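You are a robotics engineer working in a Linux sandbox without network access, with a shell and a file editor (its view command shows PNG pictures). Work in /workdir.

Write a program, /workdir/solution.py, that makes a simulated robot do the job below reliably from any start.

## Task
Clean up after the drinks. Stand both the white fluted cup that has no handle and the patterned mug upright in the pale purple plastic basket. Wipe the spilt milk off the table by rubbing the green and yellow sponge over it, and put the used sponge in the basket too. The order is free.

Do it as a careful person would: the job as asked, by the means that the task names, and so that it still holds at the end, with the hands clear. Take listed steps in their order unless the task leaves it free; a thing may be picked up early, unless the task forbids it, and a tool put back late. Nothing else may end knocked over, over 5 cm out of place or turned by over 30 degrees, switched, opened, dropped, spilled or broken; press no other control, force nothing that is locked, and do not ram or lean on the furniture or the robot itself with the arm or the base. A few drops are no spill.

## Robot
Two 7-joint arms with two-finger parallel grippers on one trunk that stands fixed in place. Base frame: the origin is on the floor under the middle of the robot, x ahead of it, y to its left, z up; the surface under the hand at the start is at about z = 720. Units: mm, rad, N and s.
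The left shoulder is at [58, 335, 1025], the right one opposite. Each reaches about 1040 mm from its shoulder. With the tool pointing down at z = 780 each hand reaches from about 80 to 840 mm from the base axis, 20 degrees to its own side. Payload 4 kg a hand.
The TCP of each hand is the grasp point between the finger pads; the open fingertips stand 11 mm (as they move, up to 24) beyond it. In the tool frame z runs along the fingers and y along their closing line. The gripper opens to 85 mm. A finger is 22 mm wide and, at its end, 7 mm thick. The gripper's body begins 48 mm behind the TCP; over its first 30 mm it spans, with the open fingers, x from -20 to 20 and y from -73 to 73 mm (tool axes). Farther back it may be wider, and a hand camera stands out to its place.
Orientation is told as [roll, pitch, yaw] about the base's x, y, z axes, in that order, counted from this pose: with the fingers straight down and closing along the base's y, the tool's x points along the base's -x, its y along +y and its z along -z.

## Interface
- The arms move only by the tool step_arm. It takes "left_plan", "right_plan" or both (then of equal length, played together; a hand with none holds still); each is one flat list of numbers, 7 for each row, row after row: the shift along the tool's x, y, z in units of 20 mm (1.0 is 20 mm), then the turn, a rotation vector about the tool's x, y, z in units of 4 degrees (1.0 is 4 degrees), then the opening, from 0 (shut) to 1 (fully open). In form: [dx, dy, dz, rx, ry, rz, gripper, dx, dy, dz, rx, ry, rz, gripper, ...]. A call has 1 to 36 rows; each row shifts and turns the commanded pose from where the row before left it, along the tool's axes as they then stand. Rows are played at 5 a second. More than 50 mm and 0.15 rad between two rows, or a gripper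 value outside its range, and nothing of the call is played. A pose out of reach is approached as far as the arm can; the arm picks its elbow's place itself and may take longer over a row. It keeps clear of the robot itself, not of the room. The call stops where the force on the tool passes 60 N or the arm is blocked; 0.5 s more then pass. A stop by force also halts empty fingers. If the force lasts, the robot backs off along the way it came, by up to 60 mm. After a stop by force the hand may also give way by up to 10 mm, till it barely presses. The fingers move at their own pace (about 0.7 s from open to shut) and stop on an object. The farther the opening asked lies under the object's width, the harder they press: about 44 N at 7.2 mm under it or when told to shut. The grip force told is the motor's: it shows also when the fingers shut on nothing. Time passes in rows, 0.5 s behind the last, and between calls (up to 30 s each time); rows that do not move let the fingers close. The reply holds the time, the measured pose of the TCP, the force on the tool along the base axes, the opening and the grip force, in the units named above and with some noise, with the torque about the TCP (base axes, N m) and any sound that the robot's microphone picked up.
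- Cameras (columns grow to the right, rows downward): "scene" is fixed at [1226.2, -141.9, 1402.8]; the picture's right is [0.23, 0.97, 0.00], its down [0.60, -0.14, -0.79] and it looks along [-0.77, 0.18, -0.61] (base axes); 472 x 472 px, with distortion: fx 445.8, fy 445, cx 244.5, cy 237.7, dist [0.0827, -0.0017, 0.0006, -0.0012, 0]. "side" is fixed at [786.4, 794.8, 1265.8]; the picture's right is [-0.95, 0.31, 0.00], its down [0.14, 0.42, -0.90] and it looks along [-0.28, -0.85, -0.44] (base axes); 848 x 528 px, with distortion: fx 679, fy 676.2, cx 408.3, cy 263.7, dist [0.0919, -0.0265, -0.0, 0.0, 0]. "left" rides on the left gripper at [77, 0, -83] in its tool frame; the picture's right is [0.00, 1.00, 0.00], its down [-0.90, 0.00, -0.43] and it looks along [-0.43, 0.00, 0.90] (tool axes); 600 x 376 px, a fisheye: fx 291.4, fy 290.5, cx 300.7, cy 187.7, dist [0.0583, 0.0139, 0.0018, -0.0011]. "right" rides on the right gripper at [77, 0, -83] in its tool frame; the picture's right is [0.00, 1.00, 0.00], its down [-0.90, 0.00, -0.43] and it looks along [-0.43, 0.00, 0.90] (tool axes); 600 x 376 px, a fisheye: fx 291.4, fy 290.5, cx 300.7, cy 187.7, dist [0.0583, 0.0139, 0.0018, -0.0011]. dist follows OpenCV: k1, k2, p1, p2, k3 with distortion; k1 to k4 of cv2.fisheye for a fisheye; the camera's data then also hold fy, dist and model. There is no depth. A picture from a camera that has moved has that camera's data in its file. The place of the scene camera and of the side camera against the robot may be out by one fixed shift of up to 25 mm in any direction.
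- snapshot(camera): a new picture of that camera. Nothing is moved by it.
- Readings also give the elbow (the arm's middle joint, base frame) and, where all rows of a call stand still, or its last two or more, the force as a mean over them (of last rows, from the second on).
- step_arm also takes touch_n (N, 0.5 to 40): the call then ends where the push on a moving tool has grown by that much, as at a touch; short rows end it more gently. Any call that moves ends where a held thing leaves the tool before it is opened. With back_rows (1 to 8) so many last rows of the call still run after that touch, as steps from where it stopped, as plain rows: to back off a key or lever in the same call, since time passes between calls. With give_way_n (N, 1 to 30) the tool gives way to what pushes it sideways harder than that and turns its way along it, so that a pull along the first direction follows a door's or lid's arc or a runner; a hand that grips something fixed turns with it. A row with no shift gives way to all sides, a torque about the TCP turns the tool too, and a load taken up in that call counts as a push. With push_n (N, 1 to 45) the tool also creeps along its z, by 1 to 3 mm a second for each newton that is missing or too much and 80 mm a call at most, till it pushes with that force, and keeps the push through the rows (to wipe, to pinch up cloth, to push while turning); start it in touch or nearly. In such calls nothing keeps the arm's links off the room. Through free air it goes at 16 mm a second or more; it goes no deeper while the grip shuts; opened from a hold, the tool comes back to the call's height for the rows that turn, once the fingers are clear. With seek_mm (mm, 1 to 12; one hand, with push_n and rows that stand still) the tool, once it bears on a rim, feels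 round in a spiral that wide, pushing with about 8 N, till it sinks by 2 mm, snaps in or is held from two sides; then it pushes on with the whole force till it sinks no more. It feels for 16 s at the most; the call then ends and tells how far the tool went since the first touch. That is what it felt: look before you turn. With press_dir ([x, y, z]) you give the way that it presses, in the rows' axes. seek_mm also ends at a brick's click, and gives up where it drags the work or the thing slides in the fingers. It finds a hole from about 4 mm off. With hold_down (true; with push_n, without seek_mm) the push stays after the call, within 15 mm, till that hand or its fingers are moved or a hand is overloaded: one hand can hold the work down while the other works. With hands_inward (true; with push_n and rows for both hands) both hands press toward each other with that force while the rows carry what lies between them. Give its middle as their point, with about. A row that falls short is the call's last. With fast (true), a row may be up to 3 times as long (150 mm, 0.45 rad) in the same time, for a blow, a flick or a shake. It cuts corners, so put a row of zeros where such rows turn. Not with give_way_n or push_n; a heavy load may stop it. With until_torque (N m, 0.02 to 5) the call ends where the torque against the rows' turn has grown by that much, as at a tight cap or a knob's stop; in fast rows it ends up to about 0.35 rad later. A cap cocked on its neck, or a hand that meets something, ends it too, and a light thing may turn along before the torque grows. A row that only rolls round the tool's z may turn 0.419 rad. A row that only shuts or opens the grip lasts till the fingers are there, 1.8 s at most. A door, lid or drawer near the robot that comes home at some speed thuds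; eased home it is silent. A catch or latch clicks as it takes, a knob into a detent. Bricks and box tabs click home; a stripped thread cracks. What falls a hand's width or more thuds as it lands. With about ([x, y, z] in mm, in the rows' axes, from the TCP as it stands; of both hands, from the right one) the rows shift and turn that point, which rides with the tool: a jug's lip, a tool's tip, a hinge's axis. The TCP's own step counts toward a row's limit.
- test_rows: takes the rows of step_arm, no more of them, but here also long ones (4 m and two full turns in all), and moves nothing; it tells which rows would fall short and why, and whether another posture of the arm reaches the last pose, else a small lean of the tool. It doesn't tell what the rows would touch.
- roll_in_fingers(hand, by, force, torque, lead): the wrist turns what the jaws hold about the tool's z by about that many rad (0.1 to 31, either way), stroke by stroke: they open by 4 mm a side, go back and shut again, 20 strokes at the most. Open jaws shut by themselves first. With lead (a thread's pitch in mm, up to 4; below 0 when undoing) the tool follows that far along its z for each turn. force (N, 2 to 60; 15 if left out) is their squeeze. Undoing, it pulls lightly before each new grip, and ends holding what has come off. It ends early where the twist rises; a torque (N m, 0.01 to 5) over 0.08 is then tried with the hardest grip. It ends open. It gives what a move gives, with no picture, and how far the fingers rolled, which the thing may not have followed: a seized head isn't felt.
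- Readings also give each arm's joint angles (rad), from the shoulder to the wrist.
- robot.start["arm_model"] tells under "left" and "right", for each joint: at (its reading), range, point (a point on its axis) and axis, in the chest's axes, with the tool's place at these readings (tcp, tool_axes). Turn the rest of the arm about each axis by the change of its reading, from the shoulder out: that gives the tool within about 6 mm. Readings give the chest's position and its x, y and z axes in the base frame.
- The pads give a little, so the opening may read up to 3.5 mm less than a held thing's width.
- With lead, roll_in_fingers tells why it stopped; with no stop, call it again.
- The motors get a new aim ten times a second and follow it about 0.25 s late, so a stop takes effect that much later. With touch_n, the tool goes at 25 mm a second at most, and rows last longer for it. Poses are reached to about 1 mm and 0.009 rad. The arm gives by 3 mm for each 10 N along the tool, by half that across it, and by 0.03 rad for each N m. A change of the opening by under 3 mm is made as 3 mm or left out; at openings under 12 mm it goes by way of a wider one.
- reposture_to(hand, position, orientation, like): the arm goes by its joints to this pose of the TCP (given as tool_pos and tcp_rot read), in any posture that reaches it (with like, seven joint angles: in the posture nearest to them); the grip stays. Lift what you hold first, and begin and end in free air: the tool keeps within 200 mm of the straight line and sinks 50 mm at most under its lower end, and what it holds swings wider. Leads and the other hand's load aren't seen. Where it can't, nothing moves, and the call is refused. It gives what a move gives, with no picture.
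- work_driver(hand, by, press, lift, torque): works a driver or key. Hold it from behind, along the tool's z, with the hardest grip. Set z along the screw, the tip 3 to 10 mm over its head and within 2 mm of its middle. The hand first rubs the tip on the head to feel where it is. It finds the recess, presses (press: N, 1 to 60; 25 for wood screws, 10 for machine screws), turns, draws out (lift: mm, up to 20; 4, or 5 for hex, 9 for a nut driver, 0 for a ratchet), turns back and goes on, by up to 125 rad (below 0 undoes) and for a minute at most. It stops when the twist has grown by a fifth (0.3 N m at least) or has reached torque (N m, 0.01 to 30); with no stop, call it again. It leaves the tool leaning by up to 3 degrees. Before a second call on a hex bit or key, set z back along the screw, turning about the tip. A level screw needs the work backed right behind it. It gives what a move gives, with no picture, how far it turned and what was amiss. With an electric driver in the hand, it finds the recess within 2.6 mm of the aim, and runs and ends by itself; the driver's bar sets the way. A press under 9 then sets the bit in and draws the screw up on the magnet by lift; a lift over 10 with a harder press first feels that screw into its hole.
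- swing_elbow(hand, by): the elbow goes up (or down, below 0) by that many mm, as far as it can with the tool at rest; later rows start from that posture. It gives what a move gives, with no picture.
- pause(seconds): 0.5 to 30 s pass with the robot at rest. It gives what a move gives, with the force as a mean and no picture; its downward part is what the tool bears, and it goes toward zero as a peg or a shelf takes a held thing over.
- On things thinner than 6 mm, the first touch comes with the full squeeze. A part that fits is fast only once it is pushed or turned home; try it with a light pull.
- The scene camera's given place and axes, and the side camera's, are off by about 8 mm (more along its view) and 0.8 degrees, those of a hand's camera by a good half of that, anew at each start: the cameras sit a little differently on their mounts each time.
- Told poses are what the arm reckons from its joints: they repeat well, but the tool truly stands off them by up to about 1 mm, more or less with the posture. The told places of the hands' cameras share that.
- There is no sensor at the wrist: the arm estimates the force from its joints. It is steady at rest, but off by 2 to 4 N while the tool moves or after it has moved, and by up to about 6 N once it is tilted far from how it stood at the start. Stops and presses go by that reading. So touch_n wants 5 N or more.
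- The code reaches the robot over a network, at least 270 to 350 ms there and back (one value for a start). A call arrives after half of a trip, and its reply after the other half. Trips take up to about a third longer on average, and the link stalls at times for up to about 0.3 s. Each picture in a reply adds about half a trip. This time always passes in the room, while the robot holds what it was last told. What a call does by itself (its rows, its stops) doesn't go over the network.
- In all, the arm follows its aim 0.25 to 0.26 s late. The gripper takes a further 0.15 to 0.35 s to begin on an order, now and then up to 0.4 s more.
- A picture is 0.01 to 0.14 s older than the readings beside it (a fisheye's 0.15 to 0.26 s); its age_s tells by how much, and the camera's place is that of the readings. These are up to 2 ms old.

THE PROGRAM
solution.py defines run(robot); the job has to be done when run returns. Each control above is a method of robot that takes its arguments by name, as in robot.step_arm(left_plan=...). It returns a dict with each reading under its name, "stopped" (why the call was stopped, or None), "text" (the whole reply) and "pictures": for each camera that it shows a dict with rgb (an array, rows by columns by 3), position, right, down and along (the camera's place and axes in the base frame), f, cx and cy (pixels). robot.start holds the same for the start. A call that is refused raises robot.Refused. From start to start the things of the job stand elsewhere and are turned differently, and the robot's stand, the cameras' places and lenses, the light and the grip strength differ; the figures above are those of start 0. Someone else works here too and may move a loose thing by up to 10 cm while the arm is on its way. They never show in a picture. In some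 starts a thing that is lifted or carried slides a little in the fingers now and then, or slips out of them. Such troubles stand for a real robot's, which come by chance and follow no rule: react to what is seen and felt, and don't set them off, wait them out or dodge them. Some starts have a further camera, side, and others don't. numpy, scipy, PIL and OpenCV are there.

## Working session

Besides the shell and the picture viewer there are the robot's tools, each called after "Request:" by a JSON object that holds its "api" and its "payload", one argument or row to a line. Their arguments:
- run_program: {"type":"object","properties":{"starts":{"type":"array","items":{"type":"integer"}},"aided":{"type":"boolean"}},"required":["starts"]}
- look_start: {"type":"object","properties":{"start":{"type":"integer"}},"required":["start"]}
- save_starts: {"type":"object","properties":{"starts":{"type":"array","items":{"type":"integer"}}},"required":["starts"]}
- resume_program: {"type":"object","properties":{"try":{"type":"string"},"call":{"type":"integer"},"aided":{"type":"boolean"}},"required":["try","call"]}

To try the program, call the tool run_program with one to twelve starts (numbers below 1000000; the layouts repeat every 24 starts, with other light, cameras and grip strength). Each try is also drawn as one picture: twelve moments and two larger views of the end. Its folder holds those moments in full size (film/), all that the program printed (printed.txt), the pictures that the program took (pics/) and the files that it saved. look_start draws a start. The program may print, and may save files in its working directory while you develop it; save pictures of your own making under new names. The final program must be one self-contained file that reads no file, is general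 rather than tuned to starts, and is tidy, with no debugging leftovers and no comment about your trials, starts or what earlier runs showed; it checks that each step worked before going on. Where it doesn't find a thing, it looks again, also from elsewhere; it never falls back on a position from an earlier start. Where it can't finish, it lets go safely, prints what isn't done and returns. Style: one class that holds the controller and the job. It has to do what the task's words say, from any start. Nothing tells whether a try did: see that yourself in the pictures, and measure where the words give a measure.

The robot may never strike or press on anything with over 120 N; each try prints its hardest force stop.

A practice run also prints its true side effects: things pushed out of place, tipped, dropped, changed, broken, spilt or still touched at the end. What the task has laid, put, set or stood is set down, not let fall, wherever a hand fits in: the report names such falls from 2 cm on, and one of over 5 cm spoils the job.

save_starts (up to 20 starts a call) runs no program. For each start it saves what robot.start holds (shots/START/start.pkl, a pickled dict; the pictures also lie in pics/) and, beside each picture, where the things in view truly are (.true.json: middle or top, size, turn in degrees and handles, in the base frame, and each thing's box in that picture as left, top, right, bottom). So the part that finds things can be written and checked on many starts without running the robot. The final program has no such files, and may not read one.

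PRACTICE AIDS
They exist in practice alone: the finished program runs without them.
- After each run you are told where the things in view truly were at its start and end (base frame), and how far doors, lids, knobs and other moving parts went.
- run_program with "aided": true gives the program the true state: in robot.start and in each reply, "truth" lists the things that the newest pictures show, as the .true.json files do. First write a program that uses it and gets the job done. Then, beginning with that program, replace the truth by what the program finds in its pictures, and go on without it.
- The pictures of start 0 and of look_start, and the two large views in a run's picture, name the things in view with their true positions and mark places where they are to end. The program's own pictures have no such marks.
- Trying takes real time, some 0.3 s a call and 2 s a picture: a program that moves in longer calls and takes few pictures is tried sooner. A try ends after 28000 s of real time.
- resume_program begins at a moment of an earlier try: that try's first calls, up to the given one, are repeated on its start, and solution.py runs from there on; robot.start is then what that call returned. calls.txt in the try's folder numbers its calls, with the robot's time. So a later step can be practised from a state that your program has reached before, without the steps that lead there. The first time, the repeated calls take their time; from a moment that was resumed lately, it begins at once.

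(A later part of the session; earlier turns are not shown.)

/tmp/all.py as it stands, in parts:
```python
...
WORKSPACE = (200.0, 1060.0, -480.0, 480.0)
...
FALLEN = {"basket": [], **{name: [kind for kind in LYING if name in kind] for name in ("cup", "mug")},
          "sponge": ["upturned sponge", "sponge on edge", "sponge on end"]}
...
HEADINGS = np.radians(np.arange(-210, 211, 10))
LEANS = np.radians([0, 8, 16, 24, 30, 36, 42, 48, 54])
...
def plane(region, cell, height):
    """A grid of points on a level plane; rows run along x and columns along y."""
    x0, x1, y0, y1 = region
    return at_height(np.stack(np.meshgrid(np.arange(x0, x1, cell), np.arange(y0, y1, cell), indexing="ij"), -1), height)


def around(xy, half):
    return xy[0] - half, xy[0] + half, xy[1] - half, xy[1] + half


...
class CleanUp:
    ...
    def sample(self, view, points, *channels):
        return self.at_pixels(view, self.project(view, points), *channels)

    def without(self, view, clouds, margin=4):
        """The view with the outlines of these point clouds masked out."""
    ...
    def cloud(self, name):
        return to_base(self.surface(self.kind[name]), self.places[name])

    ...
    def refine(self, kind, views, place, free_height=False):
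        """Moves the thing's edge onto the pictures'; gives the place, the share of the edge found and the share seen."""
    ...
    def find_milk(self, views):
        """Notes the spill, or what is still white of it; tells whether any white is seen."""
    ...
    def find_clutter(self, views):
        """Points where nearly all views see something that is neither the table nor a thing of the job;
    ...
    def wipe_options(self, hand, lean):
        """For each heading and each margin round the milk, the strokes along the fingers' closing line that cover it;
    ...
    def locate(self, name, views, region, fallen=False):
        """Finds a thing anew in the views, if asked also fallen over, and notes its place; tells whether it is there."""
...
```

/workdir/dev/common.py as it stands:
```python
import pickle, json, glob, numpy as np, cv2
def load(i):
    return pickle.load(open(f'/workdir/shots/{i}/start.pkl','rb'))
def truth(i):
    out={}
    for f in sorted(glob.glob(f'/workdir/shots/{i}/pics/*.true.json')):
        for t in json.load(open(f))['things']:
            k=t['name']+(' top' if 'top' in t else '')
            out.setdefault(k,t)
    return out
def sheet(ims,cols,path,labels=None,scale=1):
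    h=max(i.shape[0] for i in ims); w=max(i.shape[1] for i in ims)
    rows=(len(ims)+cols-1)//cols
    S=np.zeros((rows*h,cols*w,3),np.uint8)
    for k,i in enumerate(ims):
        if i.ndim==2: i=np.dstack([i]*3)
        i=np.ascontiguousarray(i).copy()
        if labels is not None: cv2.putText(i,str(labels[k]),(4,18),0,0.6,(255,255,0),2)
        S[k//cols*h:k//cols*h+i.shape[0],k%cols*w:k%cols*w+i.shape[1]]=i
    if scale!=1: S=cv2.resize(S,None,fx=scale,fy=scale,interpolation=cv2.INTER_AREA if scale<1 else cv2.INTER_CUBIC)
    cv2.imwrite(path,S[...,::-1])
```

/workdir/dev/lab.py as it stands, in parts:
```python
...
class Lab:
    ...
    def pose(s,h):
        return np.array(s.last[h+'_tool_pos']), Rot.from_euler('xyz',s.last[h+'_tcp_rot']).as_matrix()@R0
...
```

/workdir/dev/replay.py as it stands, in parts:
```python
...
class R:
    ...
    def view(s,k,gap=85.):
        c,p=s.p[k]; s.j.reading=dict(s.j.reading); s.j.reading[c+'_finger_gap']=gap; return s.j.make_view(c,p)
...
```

Request:
{"api": "run_program", "payload": {
  "starts": [76,77,78,79,80,81,82,83,84,85,86,87]
}}

```text
start 76: the program ran to its end; ended at 248 s after 88 calls; force stops 0; side effects: none; picture: runs/033_start76/film.png
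truly, at the start (base frame, mm): white fluted cup middle [495.0, 195.0, 757.0], turned -118.0 degrees; plastic basket top [403.0, -202.0, 723.0], turned 110.0 degrees; patterned mug middle [853.0, -41.0, 763.0], turned 60.0 degrees; sponge middle [778.0, 212.0, 736.0]; plastic basket middle [403.0, -202.0, 771.0], turned 110.0 degrees; large paper tissue middle [382.0, -213.0, 725.0], its own corners [[365.0, -284.0, 727.0], [445.0, -251.0, 726.0], [400.0, -142.0, 725.0], [319.0, -175.0, 724.0]], 100% lying open; small paper tissue middle [344.0, -236.0, 724.0], its own corners [[332.0, -288.0, 725.0], [391.0, -262.0, 724.0], [357.0, -183.0, 724.0], [297.0, -210.0, 724.0]], 100% lying open; zip bag middle [352.0, -198.0, 726.0], its own corners [[312.0, -307.0, 727.0], [454.0, -253.0, 726.0], [393.0, -93.0, 724.0], [252.0, -147.0, 725.0]], 100% lying open; tiny off-white bottle cap middle [565.0, 300.0, 764.0], turned 90.0 degrees; drinking glass middle [330.0, 350.0, 772.0], turned 90.0 degrees; tiny off-white bottle middle [565.0, 300.0, 744.0], turned 90.0 degrees
truly, at the end (base frame, mm): white fluted cup middle [452.0, -127.0, 760.0], turned -119.0 degrees; plastic basket top [403.0, -202.0, 723.0], turned 110.0 degrees; patterned mug middle [504.0, -229.0, 766.0], turned -10.0 degrees; sponge middle [348.0, -199.0, 742.0]; plastic basket middle [403.0, -202.0, 771.0], turned 110.0 degrees; small pink-lidded box lid middle [390.0, 520.0, 761.0], turned 62.0 degrees; small pink-lidded box middle [390.0, 520.0, 741.0], turned 62.0 degrees; small purple bottle cap middle [655.0, 590.0, 786.0], turned 90.0 degrees; small blue stapler arm middle [395.0, 660.0, 741.0], turned to -0.0 degrees (shut 0.0, open 13.0); small blue stapler middle [395.0, 660.0, 730.0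], turned 125.0 degrees; steel kettle middle [580.0, 772.0, 831.0], turned 90.0 degrees; black mesh pen cup middle [285.0, 660.0, 769.0], turned 90.0 degrees; small purple bottle middle [655.0, 590.0, 755.0], turned 90.0 degrees; drinking glass middle [330.0, 350.0, 772.0], turned 90.0 degrees; kettle base middle [580.0, 750.0, 733.0], turned 90.0 degrees; tiny off-white bottle cap middle [565.0, 300.0, 764.0], turned 90.0 degrees
truly, parts that move: steel stapler arm turns from 0 (shut) to 13 (open) degrees: -0 at the start, -0 to -0 on the way, -0 at the end; small blue stapler arm turns from 0 (shut) to 13 (open) degrees: -0 at the start, -0 to -0 on the way, -0 at the end
Done.

start 77: the program ran to its end; ended at 264 s after 91 calls; force stops 0; side effects: none; picture: runs/033_start77/film.png
truly, at the start (base frame, mm): white fluted cup middle [725.0, 97.0, 757.0], turned 30.0 degrees; plastic basket top [479.0, -161.0, 723.0], turned -1.0 degrees; patterned mug middle [779.0, -194.0, 763.0], turned -16.0 degrees; sponge middle [854.0, 158.0, 736.0]; plastic basket middle [479.0, -161.0, 771.0], turned -1.0 degrees; large paper tissue middle [476.0, -136.0, 725.0], its own corners [[416.0, -94.0, 727.0], [417.0, -181.0, 726.0], [536.0, -178.0, 725.0], [534.0, -92.0, 724.0]], 100% lying open; zip bag middle [501.0, -113.0, 726.0], its own corners [[414.0, -37.0, 728.0], [413.0, -188.0, 726.0], [584.0, -189.0, 724.0], [584.0, -37.0, 725.0]], 100% lying open; small paper tissue middle [468.0, -92.0, 724.0], its own corners [[423.0, -62.0, 725.0], [427.0, -127.0, 724.0], [512.0, -123.0, 724.0], [509.0, -58.0, 724.0]], 100% lying open; tiny off-white bottle cap middle [615.0, 350.0, 764.0], turned 90.0 degrees; drinking glass middle [380.0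, 400.0, 772.0], turned 90.0 degrees; tiny off-white bottle middle [615.0, 350.0, 744.0], turned 90.0 degrees
truly, at the end (base frame, mm): white fluted cup middle [529.0, -232.0, 760.0], turned 29.0 degrees; plastic basket top [479.0, -161.0, 723.0], turned -1.0 degrees; patterned mug middle [420.0, -213.0, 766.0], turned 114.0 degrees; sponge middle [477.0, -107.0, 743.0]; plastic basket middle [479.0, -161.0, 771.0], turned -1.0 degrees; small pink-lidded box lid middle [440.0, 570.0, 761.0], turned 62.0 degrees; small pink-lidded box middle [440.0, 570.0, 741.0], turned 62.0 degrees; drinking glass middle [380.0, 400.0, 772.0], turned 90.0 degrees; small blue stapler arm middle [445.0, 710.0, 741.0], turned to -0.0 degrees (shut 0.0, open 13.0); black mesh pen cup middle [335.0, 710.0, 769.0], turned 90.0 degrees; small blue stapler middle [445.0, 710.0, 730.0], turned 125.0 degrees; small purple bottle cap middle [705.0, 640.0, 786.0], turned 90.0 degrees; tiny off-white bottle cap middle [615.0, 350.0, 764.0], turned 90.0 degrees; small purple bottle middle [705.0, 640.0, 755.0], turned 90.0 degrees; steel kettle middle [630.0, 822.0, 831.0], turned 90.0 degrees; tiny off-white bottle middle [615.0, 350.0, 744.0], turned 90.0 degrees
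truly, parts that move: steel stapler arm turns from 0 (shut) to 13 (open) degrees: -0 at the start, -0 to -0 on the way, -0 at the end; small blue stapler arm turns from 0 (shut) to 13 (open) degrees: -0 at the start, -0 to -0 on the way, -0 at the end
Done.

start 78: the program ran to its end; ended at 238 s after 88 calls; force stops 0; side effects: none; picture: runs/033_start78/film.png
truly, at the start (base frame, mm): white fluted cup middle [699.0, 119.0, 757.0], turned 62.0 degrees; plastic basket top [385.0, -201.0, 723.0], turned 85.0 degrees; patterned mug middle [705.0, -304.0, 763.0], turned 89.0 degrees; sponge middle [556.0, 218.0, 736.0]; plastic basket middle [385.0, -201.0, 771.0], turned 85.0 degrees; tiny off-white bottle cap middle [565.0, 300.0, 764.0], turned 90.0 degrees; tiny off-white bottle middle [565.0, 300.0, 744.0], turned 90.0 degrees; drinking glass middle [330.0, 350.0, 772.0], turned 90.0 degrees; large paper tissue middle [361.0, -202.0, 725.0], its own corners [[315.0, -259.0, 727.0], [401.0, -263.0, 726.0], [407.0, -145.0, 725.0], [320.0, -141.0, 724.0]], 100% lying open; small paper tissue middle [317.0, -207.0, 724.0], its own corners [[283.0, -249.0, 725.0], [348.0, -250.0, 724.0], [350.0, -165.0, 724.0], [285.0, -163.0, 724.0]], 100% lying open; zip bag middle [340.0, -175.0, 726.0], its own corners [[258.0, -257.0, 727.0], [409.0, -269.0, 726.0], [422.0, -98.0, 724.0], [271.0, -87.0, 725.0]], 100% lying open; steel stapler middle [664.0, 326.0, 729.0], turned 65.0 degrees; steel stapler arm middle [678.0, 320.0, 728.0], turned to -0.0 degrees (shut 0.0, open 13.0)
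truly, at the end (base frame, mm): white fluted cup middle [459.0, -157.0, 760.0], turned 62.0 degrees; plastic basket top [385.0, -201.0, 723.0], turned 85.0 degrees; patterned mug middle [440.0, -246.0, 766.0], turned 129.0 degrees; sponge middle [330.0, -198.0, 743.0]; plastic basket middle [385.0, -201.0, 771.0], turned 85.0 degrees; kettle lid middle [579.0, 752.0, 923.0], turned to -0.0 degrees (shut 0.0, open 85.0); small pink-lidded box lid middle [390.0, 520.0, 761.0], turned 62.0 degrees; small pink-lidded box middle [390.0, 520.0, 741.0], turned 62.0 degrees; small purple bottle cap middle [655.0, 590.0, 786.0], turned 90.0 degrees; small blue stapler arm middle [395.0, 660.0, 741.0], turned to -0.0 degrees (shut 0.0, open 13.0); kettle switch middle [580.0, 848.0, 922.0], turned to -0.0 degrees (shut 0.0, open 12.0); steel kettle middle [580.0, 772.0, 831.0], turned 90.0 degrees; small blue stapler middle [395.0, 660.0, 730.0], turned 125.0 degrees; black mesh pen cup middle [285.0, 660.0, 769.0], turned 90.0 degrees; small purple bottle middle [655.0, 590.0, 755.0], turned 90.0 degrees; drinking glass middle [330.0, 350.0, 772.0], turned 90.0 degrees
truly, parts that move: steel stapler arm turns from 0 (shut) to 13 (open) degrees: -0 at the start, -0 to -0 on the way, -0 at the end; kettle lid turns from 0 (shut) to 85 (open) degrees: -0 at the start, -0 to -0 on the way, -0 at the end; small blue stapler arm turns from 0 (shut) to 13 (open) degrees: -0 at the start, -0 to -0 on the way, -0 at the end; kettle switch turns from 0 (shut) to 12 (open) degrees: -0 at the start, -0 to -0 on the way, -0 at the end
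Done.

start 79: the program ran to its end; ended at 252 s after 94 calls; force stops 0; side effects: none; picture: runs/033_start79/film.png
truly, at the start (base frame, mm): white fluted cup middle [478.0, 359.0, 757.0], turned 81.0 degrees; plastic basket top [404.0, -98.0, 723.0], turned 105.0 degrees; patterned mug middle [813.0, 68.0, 763.0], turned -31.0 degrees; sponge middle [902.0, 247.0, 736.0]; plastic basket middle [404.0, -98.0, 771.0], turned 105.0 degrees; tiny off-white bottle cap middle [565.0, 400.0, 764.0], turned 90.0 degrees; tiny off-white bottle middle [565.0, 400.0, 744.0], turned 90.0 degrees; large paper tissue middle [382.0, -107.0, 725.0], its own corners [[358.0, -176.0, 727.0], [441.0, -151.0, 726.0], [406.0, -38.0, 725.0], [323.0, -64.0, 724.0]], 100% lying open; drinking glass middle [330.0, 450.0, 772.0], turned 90.0 degrees; zip bag middle [353.0, -89.0, 726.0], its own corners [[304.0, -194.0, 727.0], [450.0, -153.0, 726.0], [404.0, 12.0, 724.0], [258.0, -30.0, 725.0]], 100% lying open; small paper tissue middle [342.0, -127.0, 724.0], its own corners [[325.0, -178.0, 725.0], [387.0, -157.0, 724.0], [359.0, -75.0, 724.0], [297.0, -97.0, 724.0]], 100% lying open; steel stapler middle [664.0, 426.0, 729.0], turned 65.0 degrees; steel stapler arm middle [678.0, 420.0, 728.0], turned to -0.0 degrees (shut 0.0, open 13.0)
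truly, at the end (base frame, mm): white fluted cup middle [459.0, -31.0, 760.0], turned 91.0 degrees; plastic basket top [404.0, -98.0, 723.0], turned 105.0 degrees; patterned mug middle [473.0, -141.0, 766.0], turned -131.0 degrees; sponge middle [354.0, -112.0, 743.0]; plastic basket middle [404.0, -98.0, 771.0], turned 105.0 degrees; small pink-lidded box lid middle [390.0, 620.0, 761.0], turned 62.0 degrees; small pink-lidded box middle [390.0, 620.0, 741.0], turned 62.0 degrees; drinking glass middle [330.0, 450.0, 772.0], turned 90.0 degrees; tiny off-white bottle cap middle [565.0, 400.0, 764.0], turned 90.0 degrees; kettle lid middle [579.0, 852.0, 923.0], turned to -0.0 degrees (shut 0.0, open 85.0); small purple bottle cap middle [655.0, 690.0, 786.0], turned 90.0 degrees; tiny off-white bottle middle [565.0, 400.0, 744.0], turned 90.0 degrees; small blue stapler arm middle [395.0, 760.0, 741.0], turned to -0.0 degrees (shut 0.0, open 13.0); small purple bottle middle [655.0, 690.0, 755.0], turned 90.0 degrees; small blue stapler middle [395.0, 760.0, 730.0], turned 125.0 degrees; black mesh pen cup middle [285.0, 760.0, 769.0], turned 90.0 degrees
truly, parts that move: steel stapler arm turns from 0 (shut) to 13 (open) degrees: -0 at the start, -0 to -0 on the way, -0 at the end; table cutlery drawer slides from 0 (shut) to 280 (open) mm: 0 at the start, 0 to 0 on the way, 0 at the end; small blue stapler arm turns from 0 (shut) to 13 (open) degrees: -0 at the start, -0 to -0 on the way, -0 at the end; kettle lid turns from 0 (shut) to 85 (open) degrees: -0 at the start, -0 to -0 on the way, -0 at the end
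Done.

start 80: the program ran to its end; ended at 249 s after 92 calls; force stops 0; side effects: none; picture: runs/033_start80/film.png
truly, at the start (base frame, mm): white fluted cup middle [665.0, -216.0, 757.0], turned -28.0 degrees; plastic basket top [827.0, 189.0, 723.0], turned 1.0 degrees; patterned mug middle [626.0, 221.0, 763.0], turned 95.0 degrees; sponge middle [316.0, -77.0, 736.0]; plastic basket middle [827.0, 189.0, 771.0], turned 1.0 degrees; tiny off-white bottle cap middle [585.0, -300.0, 764.0], turned -90.0 degrees; steel stapler arm middle [472.0, -319.0, 728.0], turned to -0.0 degrees (shut 0.0, open 13.0); steel stapler middle [485.0, -326.0, 729.0], turned -115.0 degrees; tiny off-white bottle middle [585.0, -300.0, 744.0], turned -90.0 degrees
truly, at the end (base frame, mm): white fluted cup middle [880.0, 119.0, 760.0], turned 22.0 degrees; plastic basket top [827.0, 189.0, 723.0], turned 1.0 degrees; patterned mug middle [790.0, 127.0, 766.0], turned 39.0 degrees; sponge middle [808.0, 243.0, 743.0]; plastic basket middle [827.0, 189.0, 771.0], turned 1.0 degrees; kettle lid middle [571.0, -752.0, 923.0], turned to -0.0 degrees (shut 0.0, open 85.0); small purple bottle cap middle [495.0, -590.0, 786.0], turned -90.0 degrees; small purple bottle middle [495.0, -590.0, 755.0], turned -90.0 degrees; kettle switch middle [570.0, -848.0, 922.0], turned to -0.0 degrees (shut 0.0, open 12.0); steel kettle middle [570.0, -772.0, 831.0], turned -90.0 degrees; kettle base middle [570.0, -750.0, 733.0], turned -90.0 degrees; steel stapler middle [485.0, -326.0, 729.0], turned -115.0 degrees; steel stapler arm middle [472.0, -319.0, 728.0], turned to -0.0 degrees (shut 0.0, open 13.0); tiny off-white bottle cap middle [585.0, -300.0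, 764.0], turned -90.0 degrees; small pink-lidded box lid middle [760.0, -520.0, 761.0], turned -118.0 degrees; tiny off-white bottle middle [585.0, -300.0, 744.0], turned -90.0 degrees
truly, parts that move: steel stapler arm turns from 0 (shut) to 13 (open) degrees: -0 at the start, -0 to -0 on the way, -0 at the end; kettle lid turns from 0 (shut) to 85 (open) degrees: -0 at the start, -0 to -0 on the way, -0 at the end; kettle switch turns from 0 (shut) to 12 (open) degrees: -0 at the start, -0 to -0 on the way, -0 at the end
Done.

start 81: the program ran to its end; ended at 251 s after 88 calls; force stops 0; side effects: none; picture: runs/033_start81/film.png
truly, at the start (base frame, mm): white fluted cup middle [722.0, 175.0, 757.0], turned 88.0 degrees; plastic basket top [402.0, -139.0, 723.0], turned -86.0 degrees; patterned mug middle [864.0, -133.0, 763.0], turned 8.0 degrees; sponge middle [824.0, 320.0, 736.0]; plastic basket middle [402.0, -139.0, 771.0], turned -86.0 degrees; tiny off-white bottle cap middle [615.0, 400.0, 764.0], turned 90.0 degrees; drinking glass middle [380.0, 450.0, 772.0], turned 90.0 degrees; zip bag middle [449.0, -158.0, 726.0], its own corners [[519.0, -65.0, 728.0], [368.0, -75.0, 726.0], [379.0, -246.0, 724.0], [531.0, -235.0, 725.0]], 100% lying open; tiny off-white bottle middle [615.0, 400.0, 744.0], turned 90.0 degrees; large paper tissue middle [425.0, -134.0, 725.0], its own corners [[462.0, -72.0, 727.0], [376.0, -80.0, 726.0], [387.0, -197.0, 725.0], [474.0, -189.0, 724.0]], 100% lying open; small paper tissue middle [468.0, -124.0, 724.0], its own corners [[495.0, -77.0, 725.0], [430.0, -85.0, 724.0], [441.0, -170.0, 724.0], [505.0, -163.0, 724.0]], 100% lying open; steel stapler middle [714.0, 426.0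, 729.0], turned 65.0 degrees
truly, at the end (base frame, mm): white fluted cup middle [334.0, -195.0, 760.0], turned 50.0 degrees; plastic basket top [402.0, -139.0, 723.0], turned -86.0 degrees; patterned mug middle [314.0, -83.0, 766.0], turned 148.0 degrees; sponge middle [458.0, -155.0, 742.0]; plastic basket middle [402.0, -139.0, 771.0], turned -86.0 degrees; small pink-lidded box lid middle [440.0, 620.0, 761.0], turned 62.0 degrees; small pink-lidded box middle [440.0, 620.0, 741.0], turned 62.0 degrees; drinking glass middle [380.0, 450.0, 772.0], turned 90.0 degrees; tiny off-white bottle cap middle [615.0, 400.0, 764.0], turned 90.0 degrees; kettle lid middle [629.0, 852.0, 923.0], turned to -0.0 degrees (shut 0.0, open 85.0); small blue stapler arm middle [445.0, 760.0, 741.0], turned to -0.0 degrees (shut 0.0, open 13.0); black mesh pen cup middle [335.0, 760.0, 769.0], turned 90.0 degrees; small purple bottle cap middle [705.0, 690.0, 786.0], turned 90.0 degrees; tiny off-white bottle middle [615.0, 400.0, 744.0], turned 90.0 degrees; small blue stapler middle [445.0, 760.0, 730.0], turned 125.0 degrees; small purple bottle middle [705.0, 690.0, 755.0], turned 90.0 degrees
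truly, parts that move: steel stapler arm turns from 0 (shut) to 13 (open) degrees: -0 at the start, -0 to -0 on the way, -0 at the end; kettle lid turns from 0 (shut) to 85 (open) degrees: -0 at the start, -0 to -0 on the way, -0 at the end; small blue stapler arm turns from 0 (shut) to 13 (open) degrees: -0 at the start, -0 to -0 on the way, -0 at the end
Done.

start 82: the program ran to its end; ended at 349 s after 116 calls; force stops 0; side effects: none; picture: runs/033_start82/film.png
truly, at the start (base frame, mm): white fluted cup middle [660.0, 151.0, 757.0], turned 83.0 degrees; plastic basket top [384.0, -167.0, 723.0], turned 75.0 degrees; patterned mug middle [867.0, -124.0, 763.0], turned -53.0 degrees; sponge middle [727.0, 11.0, 736.0]; plastic basket middle [384.0, -167.0, 771.0], turned 75.0 degrees; large paper tissue middle [361.0, -164.0, 725.0], its own corners [[306.0, -212.0, 727.0], [391.0, -231.0, 726.0], [417.0, -116.0, 725.0], [332.0, -97.0, 724.0]], 100% lying open; zip bag middle [346.0, -134.0, 726.0], its own corners [[250.0, -200.0, 727.0], [397.0, -238.0, 726.0], [440.0, -72.0, 725.0], [293.0, -35.0, 725.0]], 100% lying open; small paper tissue middle [317.0, -161.0, 724.0], its own corners [[277.0, -197.0, 725.0], [340.0, -209.0, 724.0], [357.0, -125.0, 724.0], [294.0, -112.0, 724.0]], 100% lying open; tiny off-white bottle cap middle [565.0, 350.0, 764.0], turned 90.0 degrees
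truly, at the end (base frame, mm): white fluted cup middle [465.0, -138.0, 760.0], turned 94.0 degrees; plastic basket top [384.0, -167.0, 723.0], turned 75.0 degrees; patterned mug middle [450.0, -223.0, 766.0], turned 37.0 degrees; sponge middle [326.0, -175.0, 743.0]; plastic basket middle [384.0, -167.0, 771.0], turned 75.0 degrees; small pink-lidded box lid middle [390.0, 570.0, 761.0], turned 62.0 degrees; kettle lid middle [579.0, 802.0, 923.0], turned to -0.0 degrees (shut 0.0, open 85.0); small pink-lidded box middle [390.0, 570.0, 741.0], turned 62.0 degrees; small purple bottle cap middle [655.0, 640.0, 786.0], turned 90.0 degrees; small blue stapler arm middle [395.0, 710.0, 741.0], turned to -0.0 degrees (shut 0.0, open 13.0); drinking glass middle [330.0, 400.0, 772.0], turned 90.0 degrees; small blue stapler middle [395.0, 710.0, 730.0], turned 125.0 degrees; tiny off-white bottle cap middle [565.0, 350.0, 764.0], turned 90.0 degrees; small purple bottle middle [655.0, 640.0, 755.0], turned 90.0 degrees; black mesh pen cup middle [285.0, 710.0, 769.0], turned 90.0 degrees; steel kettle middle [580.0, 822.0, 831.0], turned 90.0 degrees
truly, parts that move: steel stapler arm turns from 0 (shut) to 13 (open) degrees: -0 at the start, -0 to -0 on the way, -0 at the end; kettle lid turns from 0 (shut) to 85 (open) degrees: -0 at the start, -0 to -0 on the way, -0 at the end; small blue stapler arm turns from 0 (shut) to 13 (open) degrees: -0 at the start, -0 to -0 on the way, -0 at the end
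Done.

start 83: the program ran to its end; ended at 258 s after 96 calls; force stops 0; side effects: none; picture: runs/033_start83/film.png
truly, at the start (base frame, mm): white fluted cup middle [478.0, 247.0, 757.0], turned 34.0 degrees; plastic basket top [383.0, -102.0, 723.0], turned 167.0 degrees; patterned mug middle [698.0, -163.0, 763.0], turned 112.0 degrees; sponge middle [869.0, 165.0, 736.0]; plastic basket middle [383.0, -102.0, 771.0], turned 167.0 degrees; small paper tissue middle [379.0, -171.0, 724.0], its own corners [[416.0, -210.0, 725.0], [427.0, -146.0, 724.0], [342.0, -132.0, 724.0], [331.0, -196.0, 724.0]], 100% lying open; large paper tissue middle [381.0, -127.0, 725.0], its own corners [[430.0, -181.0, 727.0], [447.0, -96.0, 726.0], [331.0, -73.0, 725.0], [315.0, -158.0, 724.0]], 100% lying open; zip bag middle [351.0, -144.0, 726.0], its own corners [[420.0, -237.0, 727.0], [453.0, -89.0, 726.0], [286.0, -52.0, 724.0], [254.0, -200.0, 725.0]], 100% lying open
truly, at the end (base frame, mm): white fluted cup middle [450.0, -45.0, 760.0], turned -6.0 degrees; plastic basket top [383.0, -102.0, 723.0], turned 167.0 degrees; patterned mug middle [359.0, -12.0, 766.0], turned 43.0 degrees; sponge middle [375.0, -153.0, 743.0]; plastic basket middle [383.0, -102.0, 771.0], turned 167.0 degrees; small pink-lidded box lid middle [440.0, 620.0, 761.0], turned 62.0 degrees; small pink-lidded box middle [440.0, 620.0, 741.0], turned 62.0 degrees; drinking glass middle [380.0, 450.0, 772.0], turned 90.0 degrees; tiny off-white bottle cap middle [615.0, 400.0, 764.0], turned 90.0 degrees; small blue stapler arm middle [445.0, 760.0, 741.0], turned to -0.0 degrees (shut 0.0, open 13.0); black mesh pen cup middle [335.0, 760.0, 769.0], turned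 90.0 degrees; small blue stapler middle [445.0, 760.0, 730.0], turned 125.0 degrees; small purple bottle cap middle [705.0, 690.0, 786.0], turned 90.0 degrees; tiny off-white bottle middle [615.0, 400.0, 744.0], turned 90.0 degrees; small purple bottle middle [705.0, 690.0, 755.0], turned 90.0 degrees; steel stapler middle [714.0, 426.0, 729.0], turned 65.0 degrees
truly, parts that move: steel stapler arm turns from 0 (shut) to 13 (open) degrees: -0 at the start, -0 to -0 on the way, -0 at the end; small blue stapler arm turns from 0 (shut) to 13 (open) degrees: -0 at the start, -0 to -0 on the way, -0 at the end
Done.

start 84: the program ran to its end; ended at 264 s after 101 calls; force stops 0; side effects: none; picture: runs/033_start84/film.png
truly, at the start (base frame, mm): white fluted cup middle [483.0, 365.0, 757.0], turned 85.0 degrees; plastic basket top [427.0, -160.0, 723.0], turned 170.0 degrees; patterned mug middle [657.0, -108.0, 763.0], turned 6.0 degrees; sponge middle [906.0, -14.0, 736.0]; plastic basket middle [427.0, -160.0, 771.0], turned 170.0 degrees; small paper tissue middle [426.0, -228.0, 724.0], its own corners [[465.0, -265.0, 725.0], [473.0, -201.0, 724.0], [387.0, -190.0, 724.0], [380.0, -255.0, 724.0]], 100% lying open; large paper tissue middle [426.0, -183.0, 725.0], its own corners [[478.0, -235.0, 727.0], [491.0, -149.0, 726.0], [374.0, -132.0, 725.0], [362.0, -218.0, 724.0]], 100% lying open; zip bag middle [397.0, -202.0, 726.0], its own corners [[471.0, -291.0, 727.0], [497.0, -142.0, 726.0], [328.0, -112.0, 724.0], [303.0, -262.0, 725.0]], 100% lying open; tiny off-white bottle cap middle [565.0, 350.0, 764.0], turned 90.0 degrees; tiny off-white bottle middle [565.0, 350.0, 744.0], turned 90.0 degrees; drinking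 glass middle [330.0, 400.0, 772.0], turned 90.0 degrees
truly, at the end (base frame, mm): white fluted cup middle [490.0, -99.0, 760.0], turned 85.0 degrees; plastic basket top [427.0, -160.0, 723.0], turned 170.0 degrees; patterned mug middle [404.0, -74.0, 766.0], turned 25.0 degrees; sponge middle [421.0, -214.0, 743.0]; plastic basket middle [427.0, -160.0, 771.0], turned 170.0 degrees; small pink-lidded box lid middle [390.0, 570.0, 761.0], turned 62.0 degrees; kettle lid middle [579.0, 802.0, 923.0], turned to -0.0 degrees (shut 0.0, open 85.0); small pink-lidded box middle [390.0, 570.0, 741.0], turned 62.0 degrees; small purple bottle cap middle [655.0, 640.0, 786.0], turned 90.0 degrees; small blue stapler arm middle [395.0, 710.0, 741.0], turned to -0.0 degrees (shut 0.0, open 13.0); drinking glass middle [330.0, 400.0, 772.0], turned 90.0 degrees; small blue stapler middle [395.0, 710.0, 730.0], turned 125.0 degrees; small purple bottle middle [655.0, 640.0, 755.0], turned 90.0 degrees; tiny off-white bottle cap middle [565.0, 350.0, 764.0], turned 90.0 degrees; black mesh pen cup middle [285.0, 710.0, 769.0], turned 90.0 degrees; steel kettle middle [580.0, 822.0, 831.0], turned 90.0 degrees
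truly, parts that move: steel stapler arm turns from 0 (shut) to 13 (open) degrees: -0 at the start, -0 to -0 on the way, -0 at the end; small blue stapler arm turns from 0 (shut) to 13 (open) degrees: -0 at the start, -0 to -0 on the way, -0 at the end; kettle lid turns from 0 (shut) to 85 (open) degrees: -0 at the start, -0 to -0 on the way, -0 at the end
Done.

start 85: the program ran to its end; ended at 366 s after 145 calls; force stops 0; side effects: none; picture: runs/033_start85/film.png
truly, at the start (base frame, mm): white fluted cup middle [582.0, 251.0, 757.0], turned -67.0 degrees; plastic basket top [446.0, -103.0, 723.0], turned 91.0 degrees; patterned mug middle [774.0, -199.0, 763.0], turned -162.0 degrees; sponge middle [908.0, 50.0, 736.0]; plastic basket middle [446.0, -103.0, 771.0], turned 91.0 degrees; tiny off-white bottle cap middle [565.0, 350.0, 764.0], turned 90.0 degrees; drinking glass middle [330.0, 400.0, 772.0], turned 90.0 degrees; tiny off-white bottle middle [565.0, 350.0, 744.0], turned 90.0 degrees; large paper tissue middle [421.0, -107.0, 725.0], its own corners [[381.0, -168.0, 727.0], [468.0, -164.0, 726.0], [462.0, -46.0, 725.0], [375.0, -50.0, 724.0]], 100% lying open; zip bag middle [398.0, -82.0, 726.0], its own corners [[324.0, -172.0, 728.0], [476.0, -168.0, 726.0], [471.0, 3.0, 724.0], [320.0, -2.0, 726.0]], 100% lying open; small paper tissue middle [378.0, -116.0, 724.0], its own corners [[349.0, -161.0, 725.0], [414.0, -156.0, 724.0], [407.0, -70.0, 724.0], [342.0, -76.0, 724.0]], 100% lying open
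truly, at the end (base frame, mm): white fluted cup middle [517.0, -56.0, 760.0], turned -77.0 degrees; plastic basket top [447.0, -108.0, 723.0], turned 91.0 degrees; patterned mug middle [504.0, -150.0, 766.0], turned 148.0 degrees; sponge middle [393.0, -109.0, 743.0]; plastic basket middle [447.0, -108.0, 771.0], turned 91.0 degrees; small pink-lidded box lid middle [390.0, 570.0, 761.0], turned 62.0 degrees; small pink-lidded box middle [390.0, 570.0, 741.0], turned 62.0 degrees; small purple bottle cap middle [655.0, 640.0, 786.0], turned 90.0 degrees; small blue stapler arm middle [395.0, 710.0, 741.0], turned to -0.0 degrees (shut 0.0, open 13.0); drinking glass middle [330.0, 400.0, 772.0], turned 90.0 degrees; small blue stapler middle [395.0, 710.0, 730.0], turned 125.0 degrees; small purple bottle middle [655.0, 640.0, 755.0], turned 90.0 degrees; tiny off-white bottle cap middle [565.0, 350.0, 764.0], turned 90.0 degrees; black mesh pen cup middle [285.0, 710.0, 769.0], turned 90.0 degrees; steel kettle middle [580.0, 822.0, 831.0], turned 90.0 degrees; tiny off-white bottle middle [565.0, 350.0, 744.0], turned 90.0 degrees
truly, parts that move: steel stapler arm turns from 0 (shut) to 13 (open) degrees: -0 at the start, -0 to -0 on the way, -0 at the end; table cutlery drawer slides from 0 (shut) to 280 (open) mm: 0 at the start, 0 to 0 on the way, 0 at the end; small blue stapler arm turns from 0 (shut) to 13 (open) degrees: -0 at the start, -0 to -0 on the way, -0 at the end
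Trouble: the mug is not where it was
Trouble: the basket has been moved
Done.

start 86: the program ran to its end; ended at 293 s after 113 calls; force stops 0; side effects: none; picture: runs/033_start86/film.png
truly, at the start (base frame, mm): white fluted cup middle [732.0, 139.0, 757.0], turned 168.0 degrees; plastic basket top [466.0, -162.0, 723.0], turned -76.0 degrees; patterned mug middle [772.0, -149.0, 763.0], turned -3.0 degrees; sponge middle [896.0, 182.0, 736.0]; plastic basket middle [466.0, -162.0, 771.0], turned -76.0 degrees; large paper tissue middle [489.0, -153.0, 725.0], its own corners [[514.0, -84.0, 727.0], [430.0, -108.0, 726.0], [464.0, -222.0, 725.0], [547.0, -197.0, 724.0]], 100% lying open; zip bag middle [517.0, -171.0, 726.0], its own corners [[568.0, -67.0, 727.0], [421.0, -106.0, 726.0], [465.0, -271.0, 724.0], [612.0, -232.0, 725.0]], 100% lying open; small paper tissue middle [529.0, -134.0, 724.0], its own corners [[547.0, -83.0, 725.0], [485.0, -103.0, 724.0], [511.0, -185.0, 724.0], [573.0, -165.0, 724.0]], 100% lying open; drinking glass middle [380.0, 400.0, 772.0], turned 90.0 degrees; tiny off-white bottle cap middle [615.0, 350.0, 764.0], turned 90.0 degrees
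truly, at the end (base frame, mm): white fluted cup middle [407.0, -239.0, 760.0], turned 120.0 degrees; plastic basket top [466.0, -162.0, 723.0], turned -76.0 degrees; patterned mug middle [378.0, -150.0, 766.0], turned -112.0 degrees; sponge middle [523.0, -167.0, 742.0]; plastic basket middle [466.0, -162.0, 771.0], turned -76.0 degrees; small pink-lidded box lid middle [440.0, 570.0, 761.0], turned 62.0 degrees; small pink-lidded box middle [440.0, 570.0, 741.0], turned 62.0 degrees; drinking glass middle [380.0, 400.0, 772.0], turned 90.0 degrees; small blue stapler arm middle [445.0, 710.0, 741.0], turned to -0.0 degrees (shut 0.0, open 13.0); black mesh pen cup middle [335.0, 710.0, 769.0], turned 90.0 degrees; small blue stapler middle [445.0, 710.0, 730.0], turned 125.0 degrees; small purple bottle cap middle [705.0, 640.0, 786.0], turned 90.0 degrees; tiny off-white bottle cap middle [615.0, 350.0, 764.0], turned 90.0 degrees; small purple bottle middle [705.0, 640.0, 755.0], turned 90.0 degrees; steel kettle middle [630.0, 822.0, 831.0], turned 90.0 degrees; tiny off-white bottle middle [615.0, 350.0, 744.0], turned 90.0 degrees
truly, parts that move: steel stapler arm turns from 0 (shut) to 13 (open) degrees: -0 at the start, -0 to -0 on the way, -0 at the end; small blue stapler arm turns from 0 (shut) to 13 (open) degrees: -0 at the start, -0 to -0 on the way, -0 at the end
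Done.

start 87: the program ran to its end; ended at 256 s after 94 calls; force stops 0; side effects: none; picture: runs/033_start87/film.png
truly, at the start (base frame, mm): white fluted cup middle [429.0, 145.0, 757.0], turned 168.0 degrees; plastic basket top [372.0, -175.0, 723.0], turned 90.0 degrees; patterned mug middle [631.0, -163.0, 763.0], turned 78.0 degrees; sponge middle [856.0, 130.0, 736.0]; plastic basket middle [371.0, -174.0, 771.0], turned 90.0 degrees; tiny off-white bottle cap middle [565.0, 350.0, 764.0], turned 90.0 degrees; tiny off-white bottle middle [565.0, 350.0, 744.0], turned 90.0 degrees; large paper tissue middle [347.0, -178.0, 725.0], its own corners [[305.0, -238.0, 727.0], [392.0, -236.0, 726.0], [388.0, -117.0, 725.0], [301.0, -121.0, 724.0]], 100% lying open; zip bag middle [323.0, -153.0, 726.0], its own corners [[248.0, -241.0, 727.0], [400.0, -240.0, 726.0], [399.0, -69.0, 724.0], [247.0, -71.0, 725.0]], 100% lying open; drinking glass middle [330.0, 400.0, 772.0], turned 90.0 degrees; small paper tissue middle [303.0, -186.0, 724.0], its own corners [[273.0, -231.0, 725.0], [338.0, -227.0, 724.0], [333.0, -141.0, 724.0], [268.0, -145.0, 724.0]], 100% lying open
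truly, at the end (base frame, mm): white fluted cup middle [441.0, -123.0, 760.0], turned 168.0 degrees; plastic basket top [372.0, -175.0, 723.0], turned 90.0 degrees; patterned mug middle [427.0, -215.0, 766.0], turned 147.0 degrees; sponge middle [319.0, -154.0, 742.0]; plastic basket middle [372.0, -175.0, 771.0], turned 90.0 degrees; small pink-lidded box lid middle [390.0, 570.0, 761.0], turned 62.0 degrees; kettle lid middle [579.0, 802.0, 923.0], turned to -0.0 degrees (shut 0.0, open 85.0); small pink-lidded box middle [390.0, 570.0, 741.0], turned 62.0 degrees; small purple bottle cap middle [655.0, 640.0, 786.0], turned 90.0 degrees; small blue stapler arm middle [395.0, 710.0, 741.0], turned to -0.0 degrees (shut 0.0, open 13.0); drinking glass middle [330.0, 400.0, 772.0], turned 90.0 degrees; small blue stapler middle [395.0, 710.0, 730.0], turned 125.0 degrees; small purple bottle middle [655.0, 640.0, 755.0], turned 90.0 degrees; tiny off-white bottle cap middle [565.0, 350.0, 764.0], turned 90.0 degrees; black mesh pen cup middle [285.0, 710.0, 769.0], turned 90.0 degrees; steel kettle middle [580.0, 822.0, 831.0], turned 90.0 degrees
truly, parts that move: steel stapler arm turns from 0 (shut) to 13 (open) degrees: -0 at the start, -0 to -0 on the way, -0 at the end; kettle lid turns from 0 (shut) to 85 (open) degrees: -0 at the start, -0 to -0 on the way, -0 at the end; small blue stapler arm turns from 0 (shut) to 13 (open) degrees: -0 at the start, -0 to -0 on the way, -0 at the end
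Done.
```

```bash
cd /workdir/dev; cat > milk2.py <<'E'
from replay import *
import warnings; warnings.simplefilter('ignore')
ims=[];lab=[]
for d in sorted(glob.glob(f'/workdir/runs/{sys.argv[1]}_*')):
    run=os.path.basename(d); r=R(run); j=r.j
    for name in FALLEN: j.locate(name,r.survey,WORKSPACE)
    j.find_milk(r.survey); G=plane(around(j.milk.mean(0),100),1.0,0.5); out=[]
    for V in (r.survey,[r.view(k) for k in r.keys[-6:]]):
        a=np.nan_to_num(np.nanmedian([np.where(f>.99,g,np.nan) for g,f in (j.sample(j.without(v,[j.cloud('basket')]),G,'grey','free') for v in V)],0))
        out.append(np.dstack([np.clip(a/np.median(a)*70,0,255).astype(np.uint8)]*3))
    e=cv2.imread(sorted(glob.glob(d+'/film/*'))[-1])[...,::-1]; out.append(cv2.resize(e,(200,200),interpolation=cv2.INTER_AREA))
    ims.append(np.hstack(out)); lab.append(run[4:])
sheet(ims,3,'a.png',lab)
E
python milk2.py 033
```

```text
(no output)
```

View /workdir/dev/a.png

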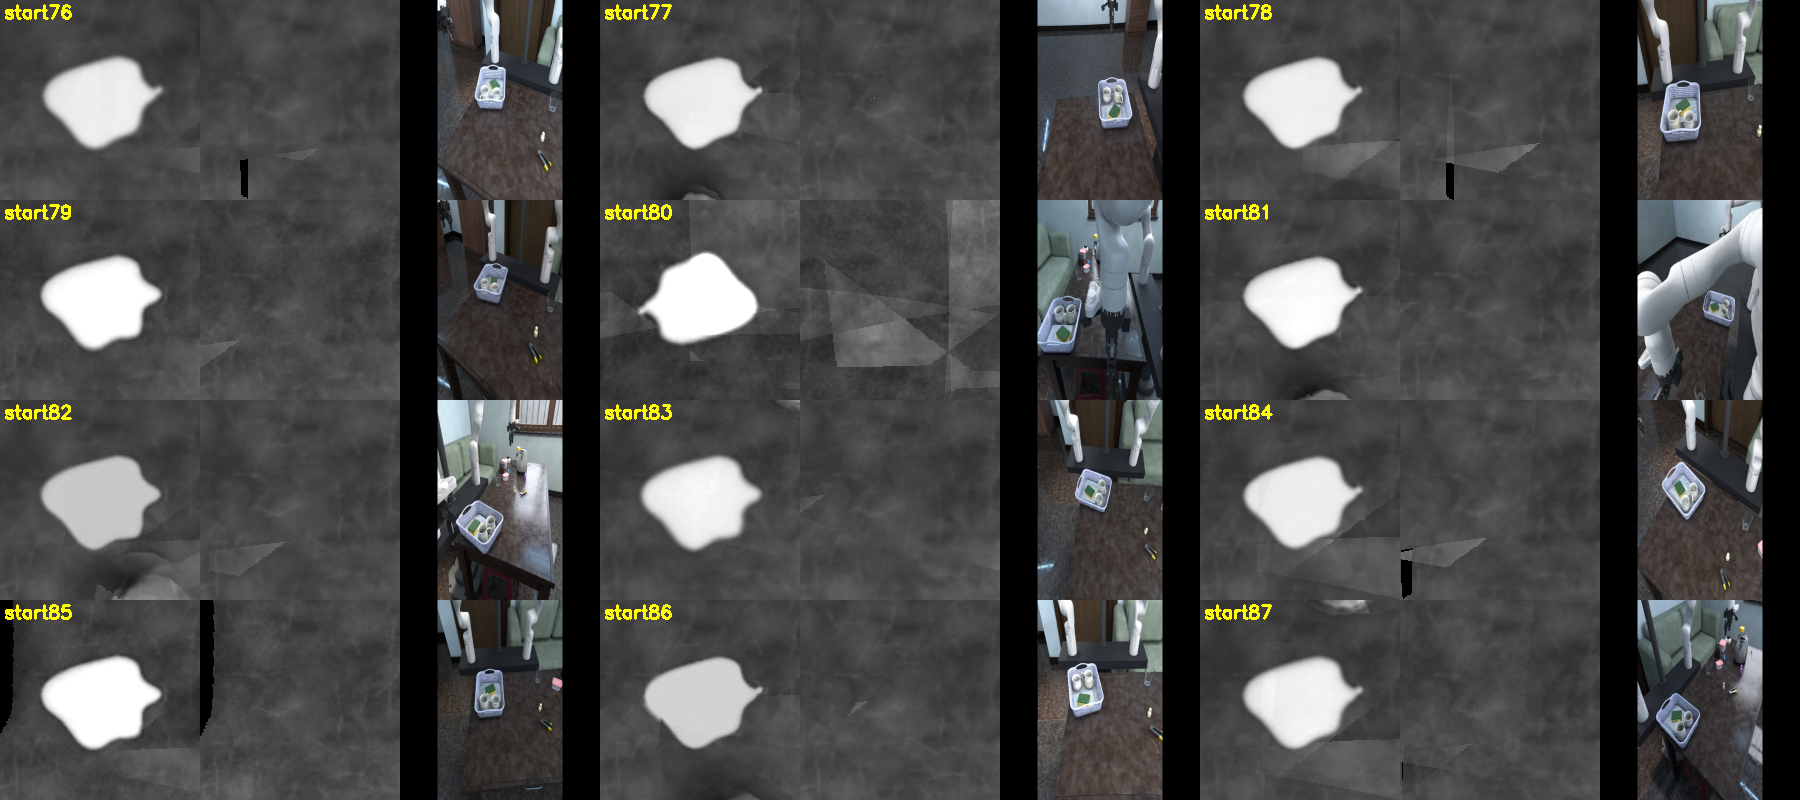

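View /workdir/runs/033_start85/film.png

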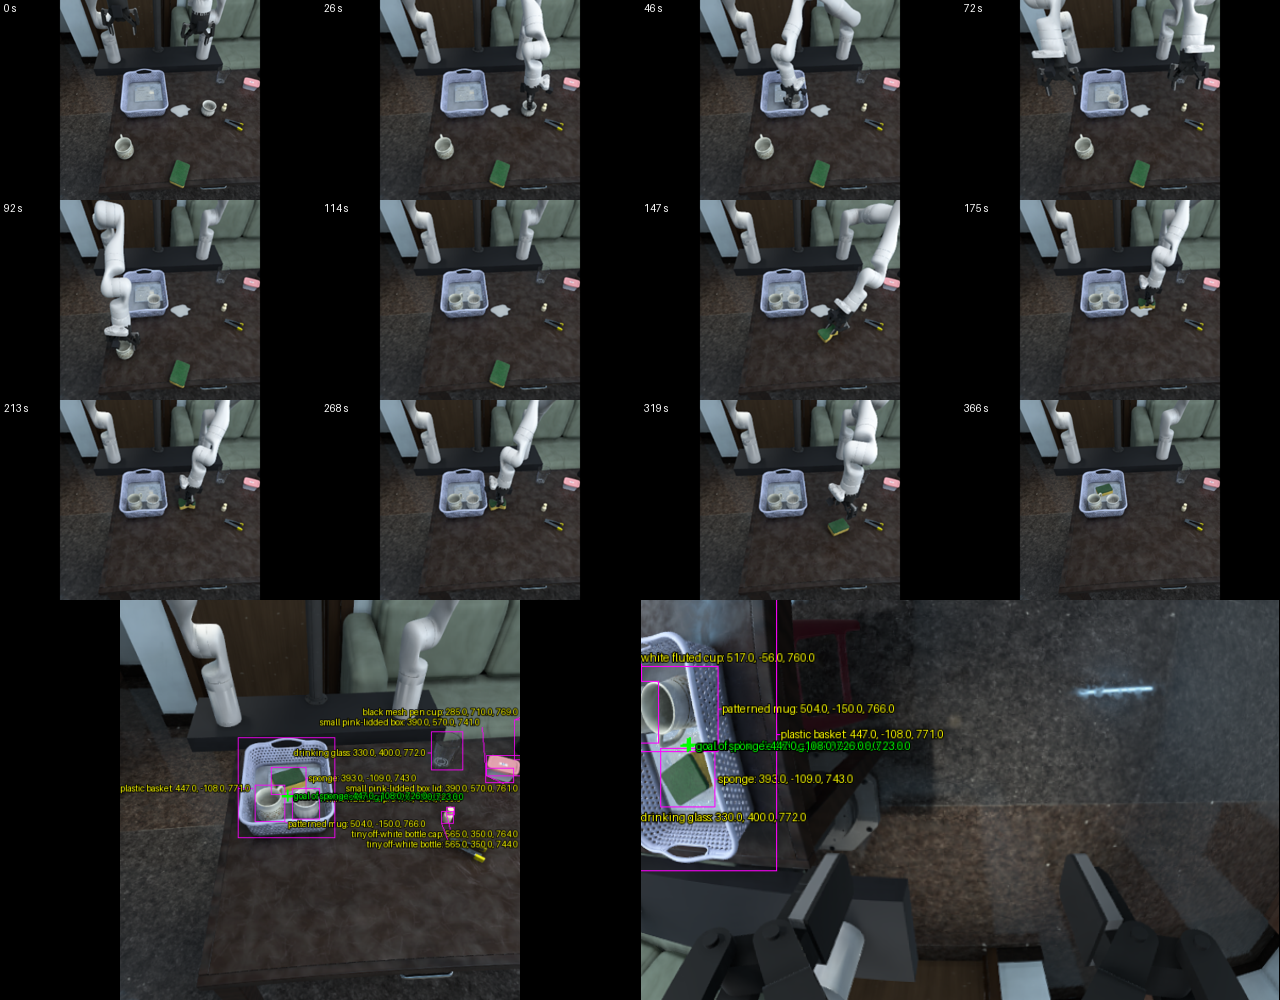

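```bash
cd /workdir/dev; cat > t35.py <<'E'
from replay import *
from t6 import f
r=R('033_start85'); j=r.j
for name in FALLEN: j.locate(name,r.survey,WORKSPACE)
j.find_milk(r.survey); j.clutter=j.find_clutter(r.survey)
print(j.mount, j.places['mug'])
ks=[k for k in r.keys[8:24] if r.p[k][0]=='right']
for k in ks:
    v=r.view(k); print(k,v['position'].round(),j.refine('mug',[v],j.places['mug'],True))
del j.places['cup'],j.places['mug']; j.pose['left']=np.array([700,150,900,0,0.])
for l in LEANS[:4]:
    plans,c=j.wipe_options('left',l); print(np.degrees(l),c.reshape(-1,3).min(0),np.degrees(HEADINGS[c.reshape(-1,3).argmin(0)]))
sheet([r.p[k][1]['rgb'] for k in ks[:3]],3,'a.png',ks)
E
python t35.py
```

```text
{'left': array([-2.2, -9.1, -0. , -0. , -0. , -0. ]), 'right': array([ 1.8, -0.4,  0.9, -0. ,  0. , -0. ])} [ 790.5 -193.7  720.    -2.8]
34 [ 820. -201. 1011.] (array([ 790.3, -194.5,  714.4,   -2.8]), np.float64(0.9824561403508771), np.float64(1.0))
37 [ 783. -193. 1041.] (array([ 790.9, -194.5,  714.2,   -2.8]), np.float64(0.9824561403508771), np.float64(1.0))
41 [ 600. -182. 1158.] (array([ 793.2, -193.6,  714.5,   -2.8]), np.float64(0.9824561403508771), np.float64(1.0))
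45 [ 724. -241. 1149.] (array([ 792.5, -193.2,  712.8,   -2.8]), np.float64(0.9824561403508771), np.float64(1.0))
48 [ 506. -241. 1153.] (array([ 790.5, -193.7,  720. ,   -2.8]), np.float64(0.0), np.float64(0.0))
52 [ 820. -199. 1010.] (array([ 791.8, -193.3,  714.6,   -2.8]), np.float64(0.9823368808679414), np.float64(1.0))
55 [ 841. -201.  932.] (array([ 789.6, -194.8,  715.4,   -2.8]), np.float64(0.969688554243608), np.float64(0.9642857142857143))
63 [ 541. -198. 1033.] (array([ 787.9, -186.7,  720.9,   -2.8]), np.float64(0.10631937330419367), np.float64(0.7678571428571429))
68 [ 541. -198.  983.] (array([ 791.6, -191.9,  719.6,   -2.8]), np.float64(0.18595345815022787), np.float64(0.4107142857142857))
0.0 [3.8 3.5 5.5] [90. 90. 80.]
8.0 [3.6 3.6 5.6] [-90. -90. -80.]
16.0 [3.7 3.9 5.9] [-90. -90. -80.]
24.000000000000004 [4.1 4.2 6.3] [-90. -90. -90.]
```

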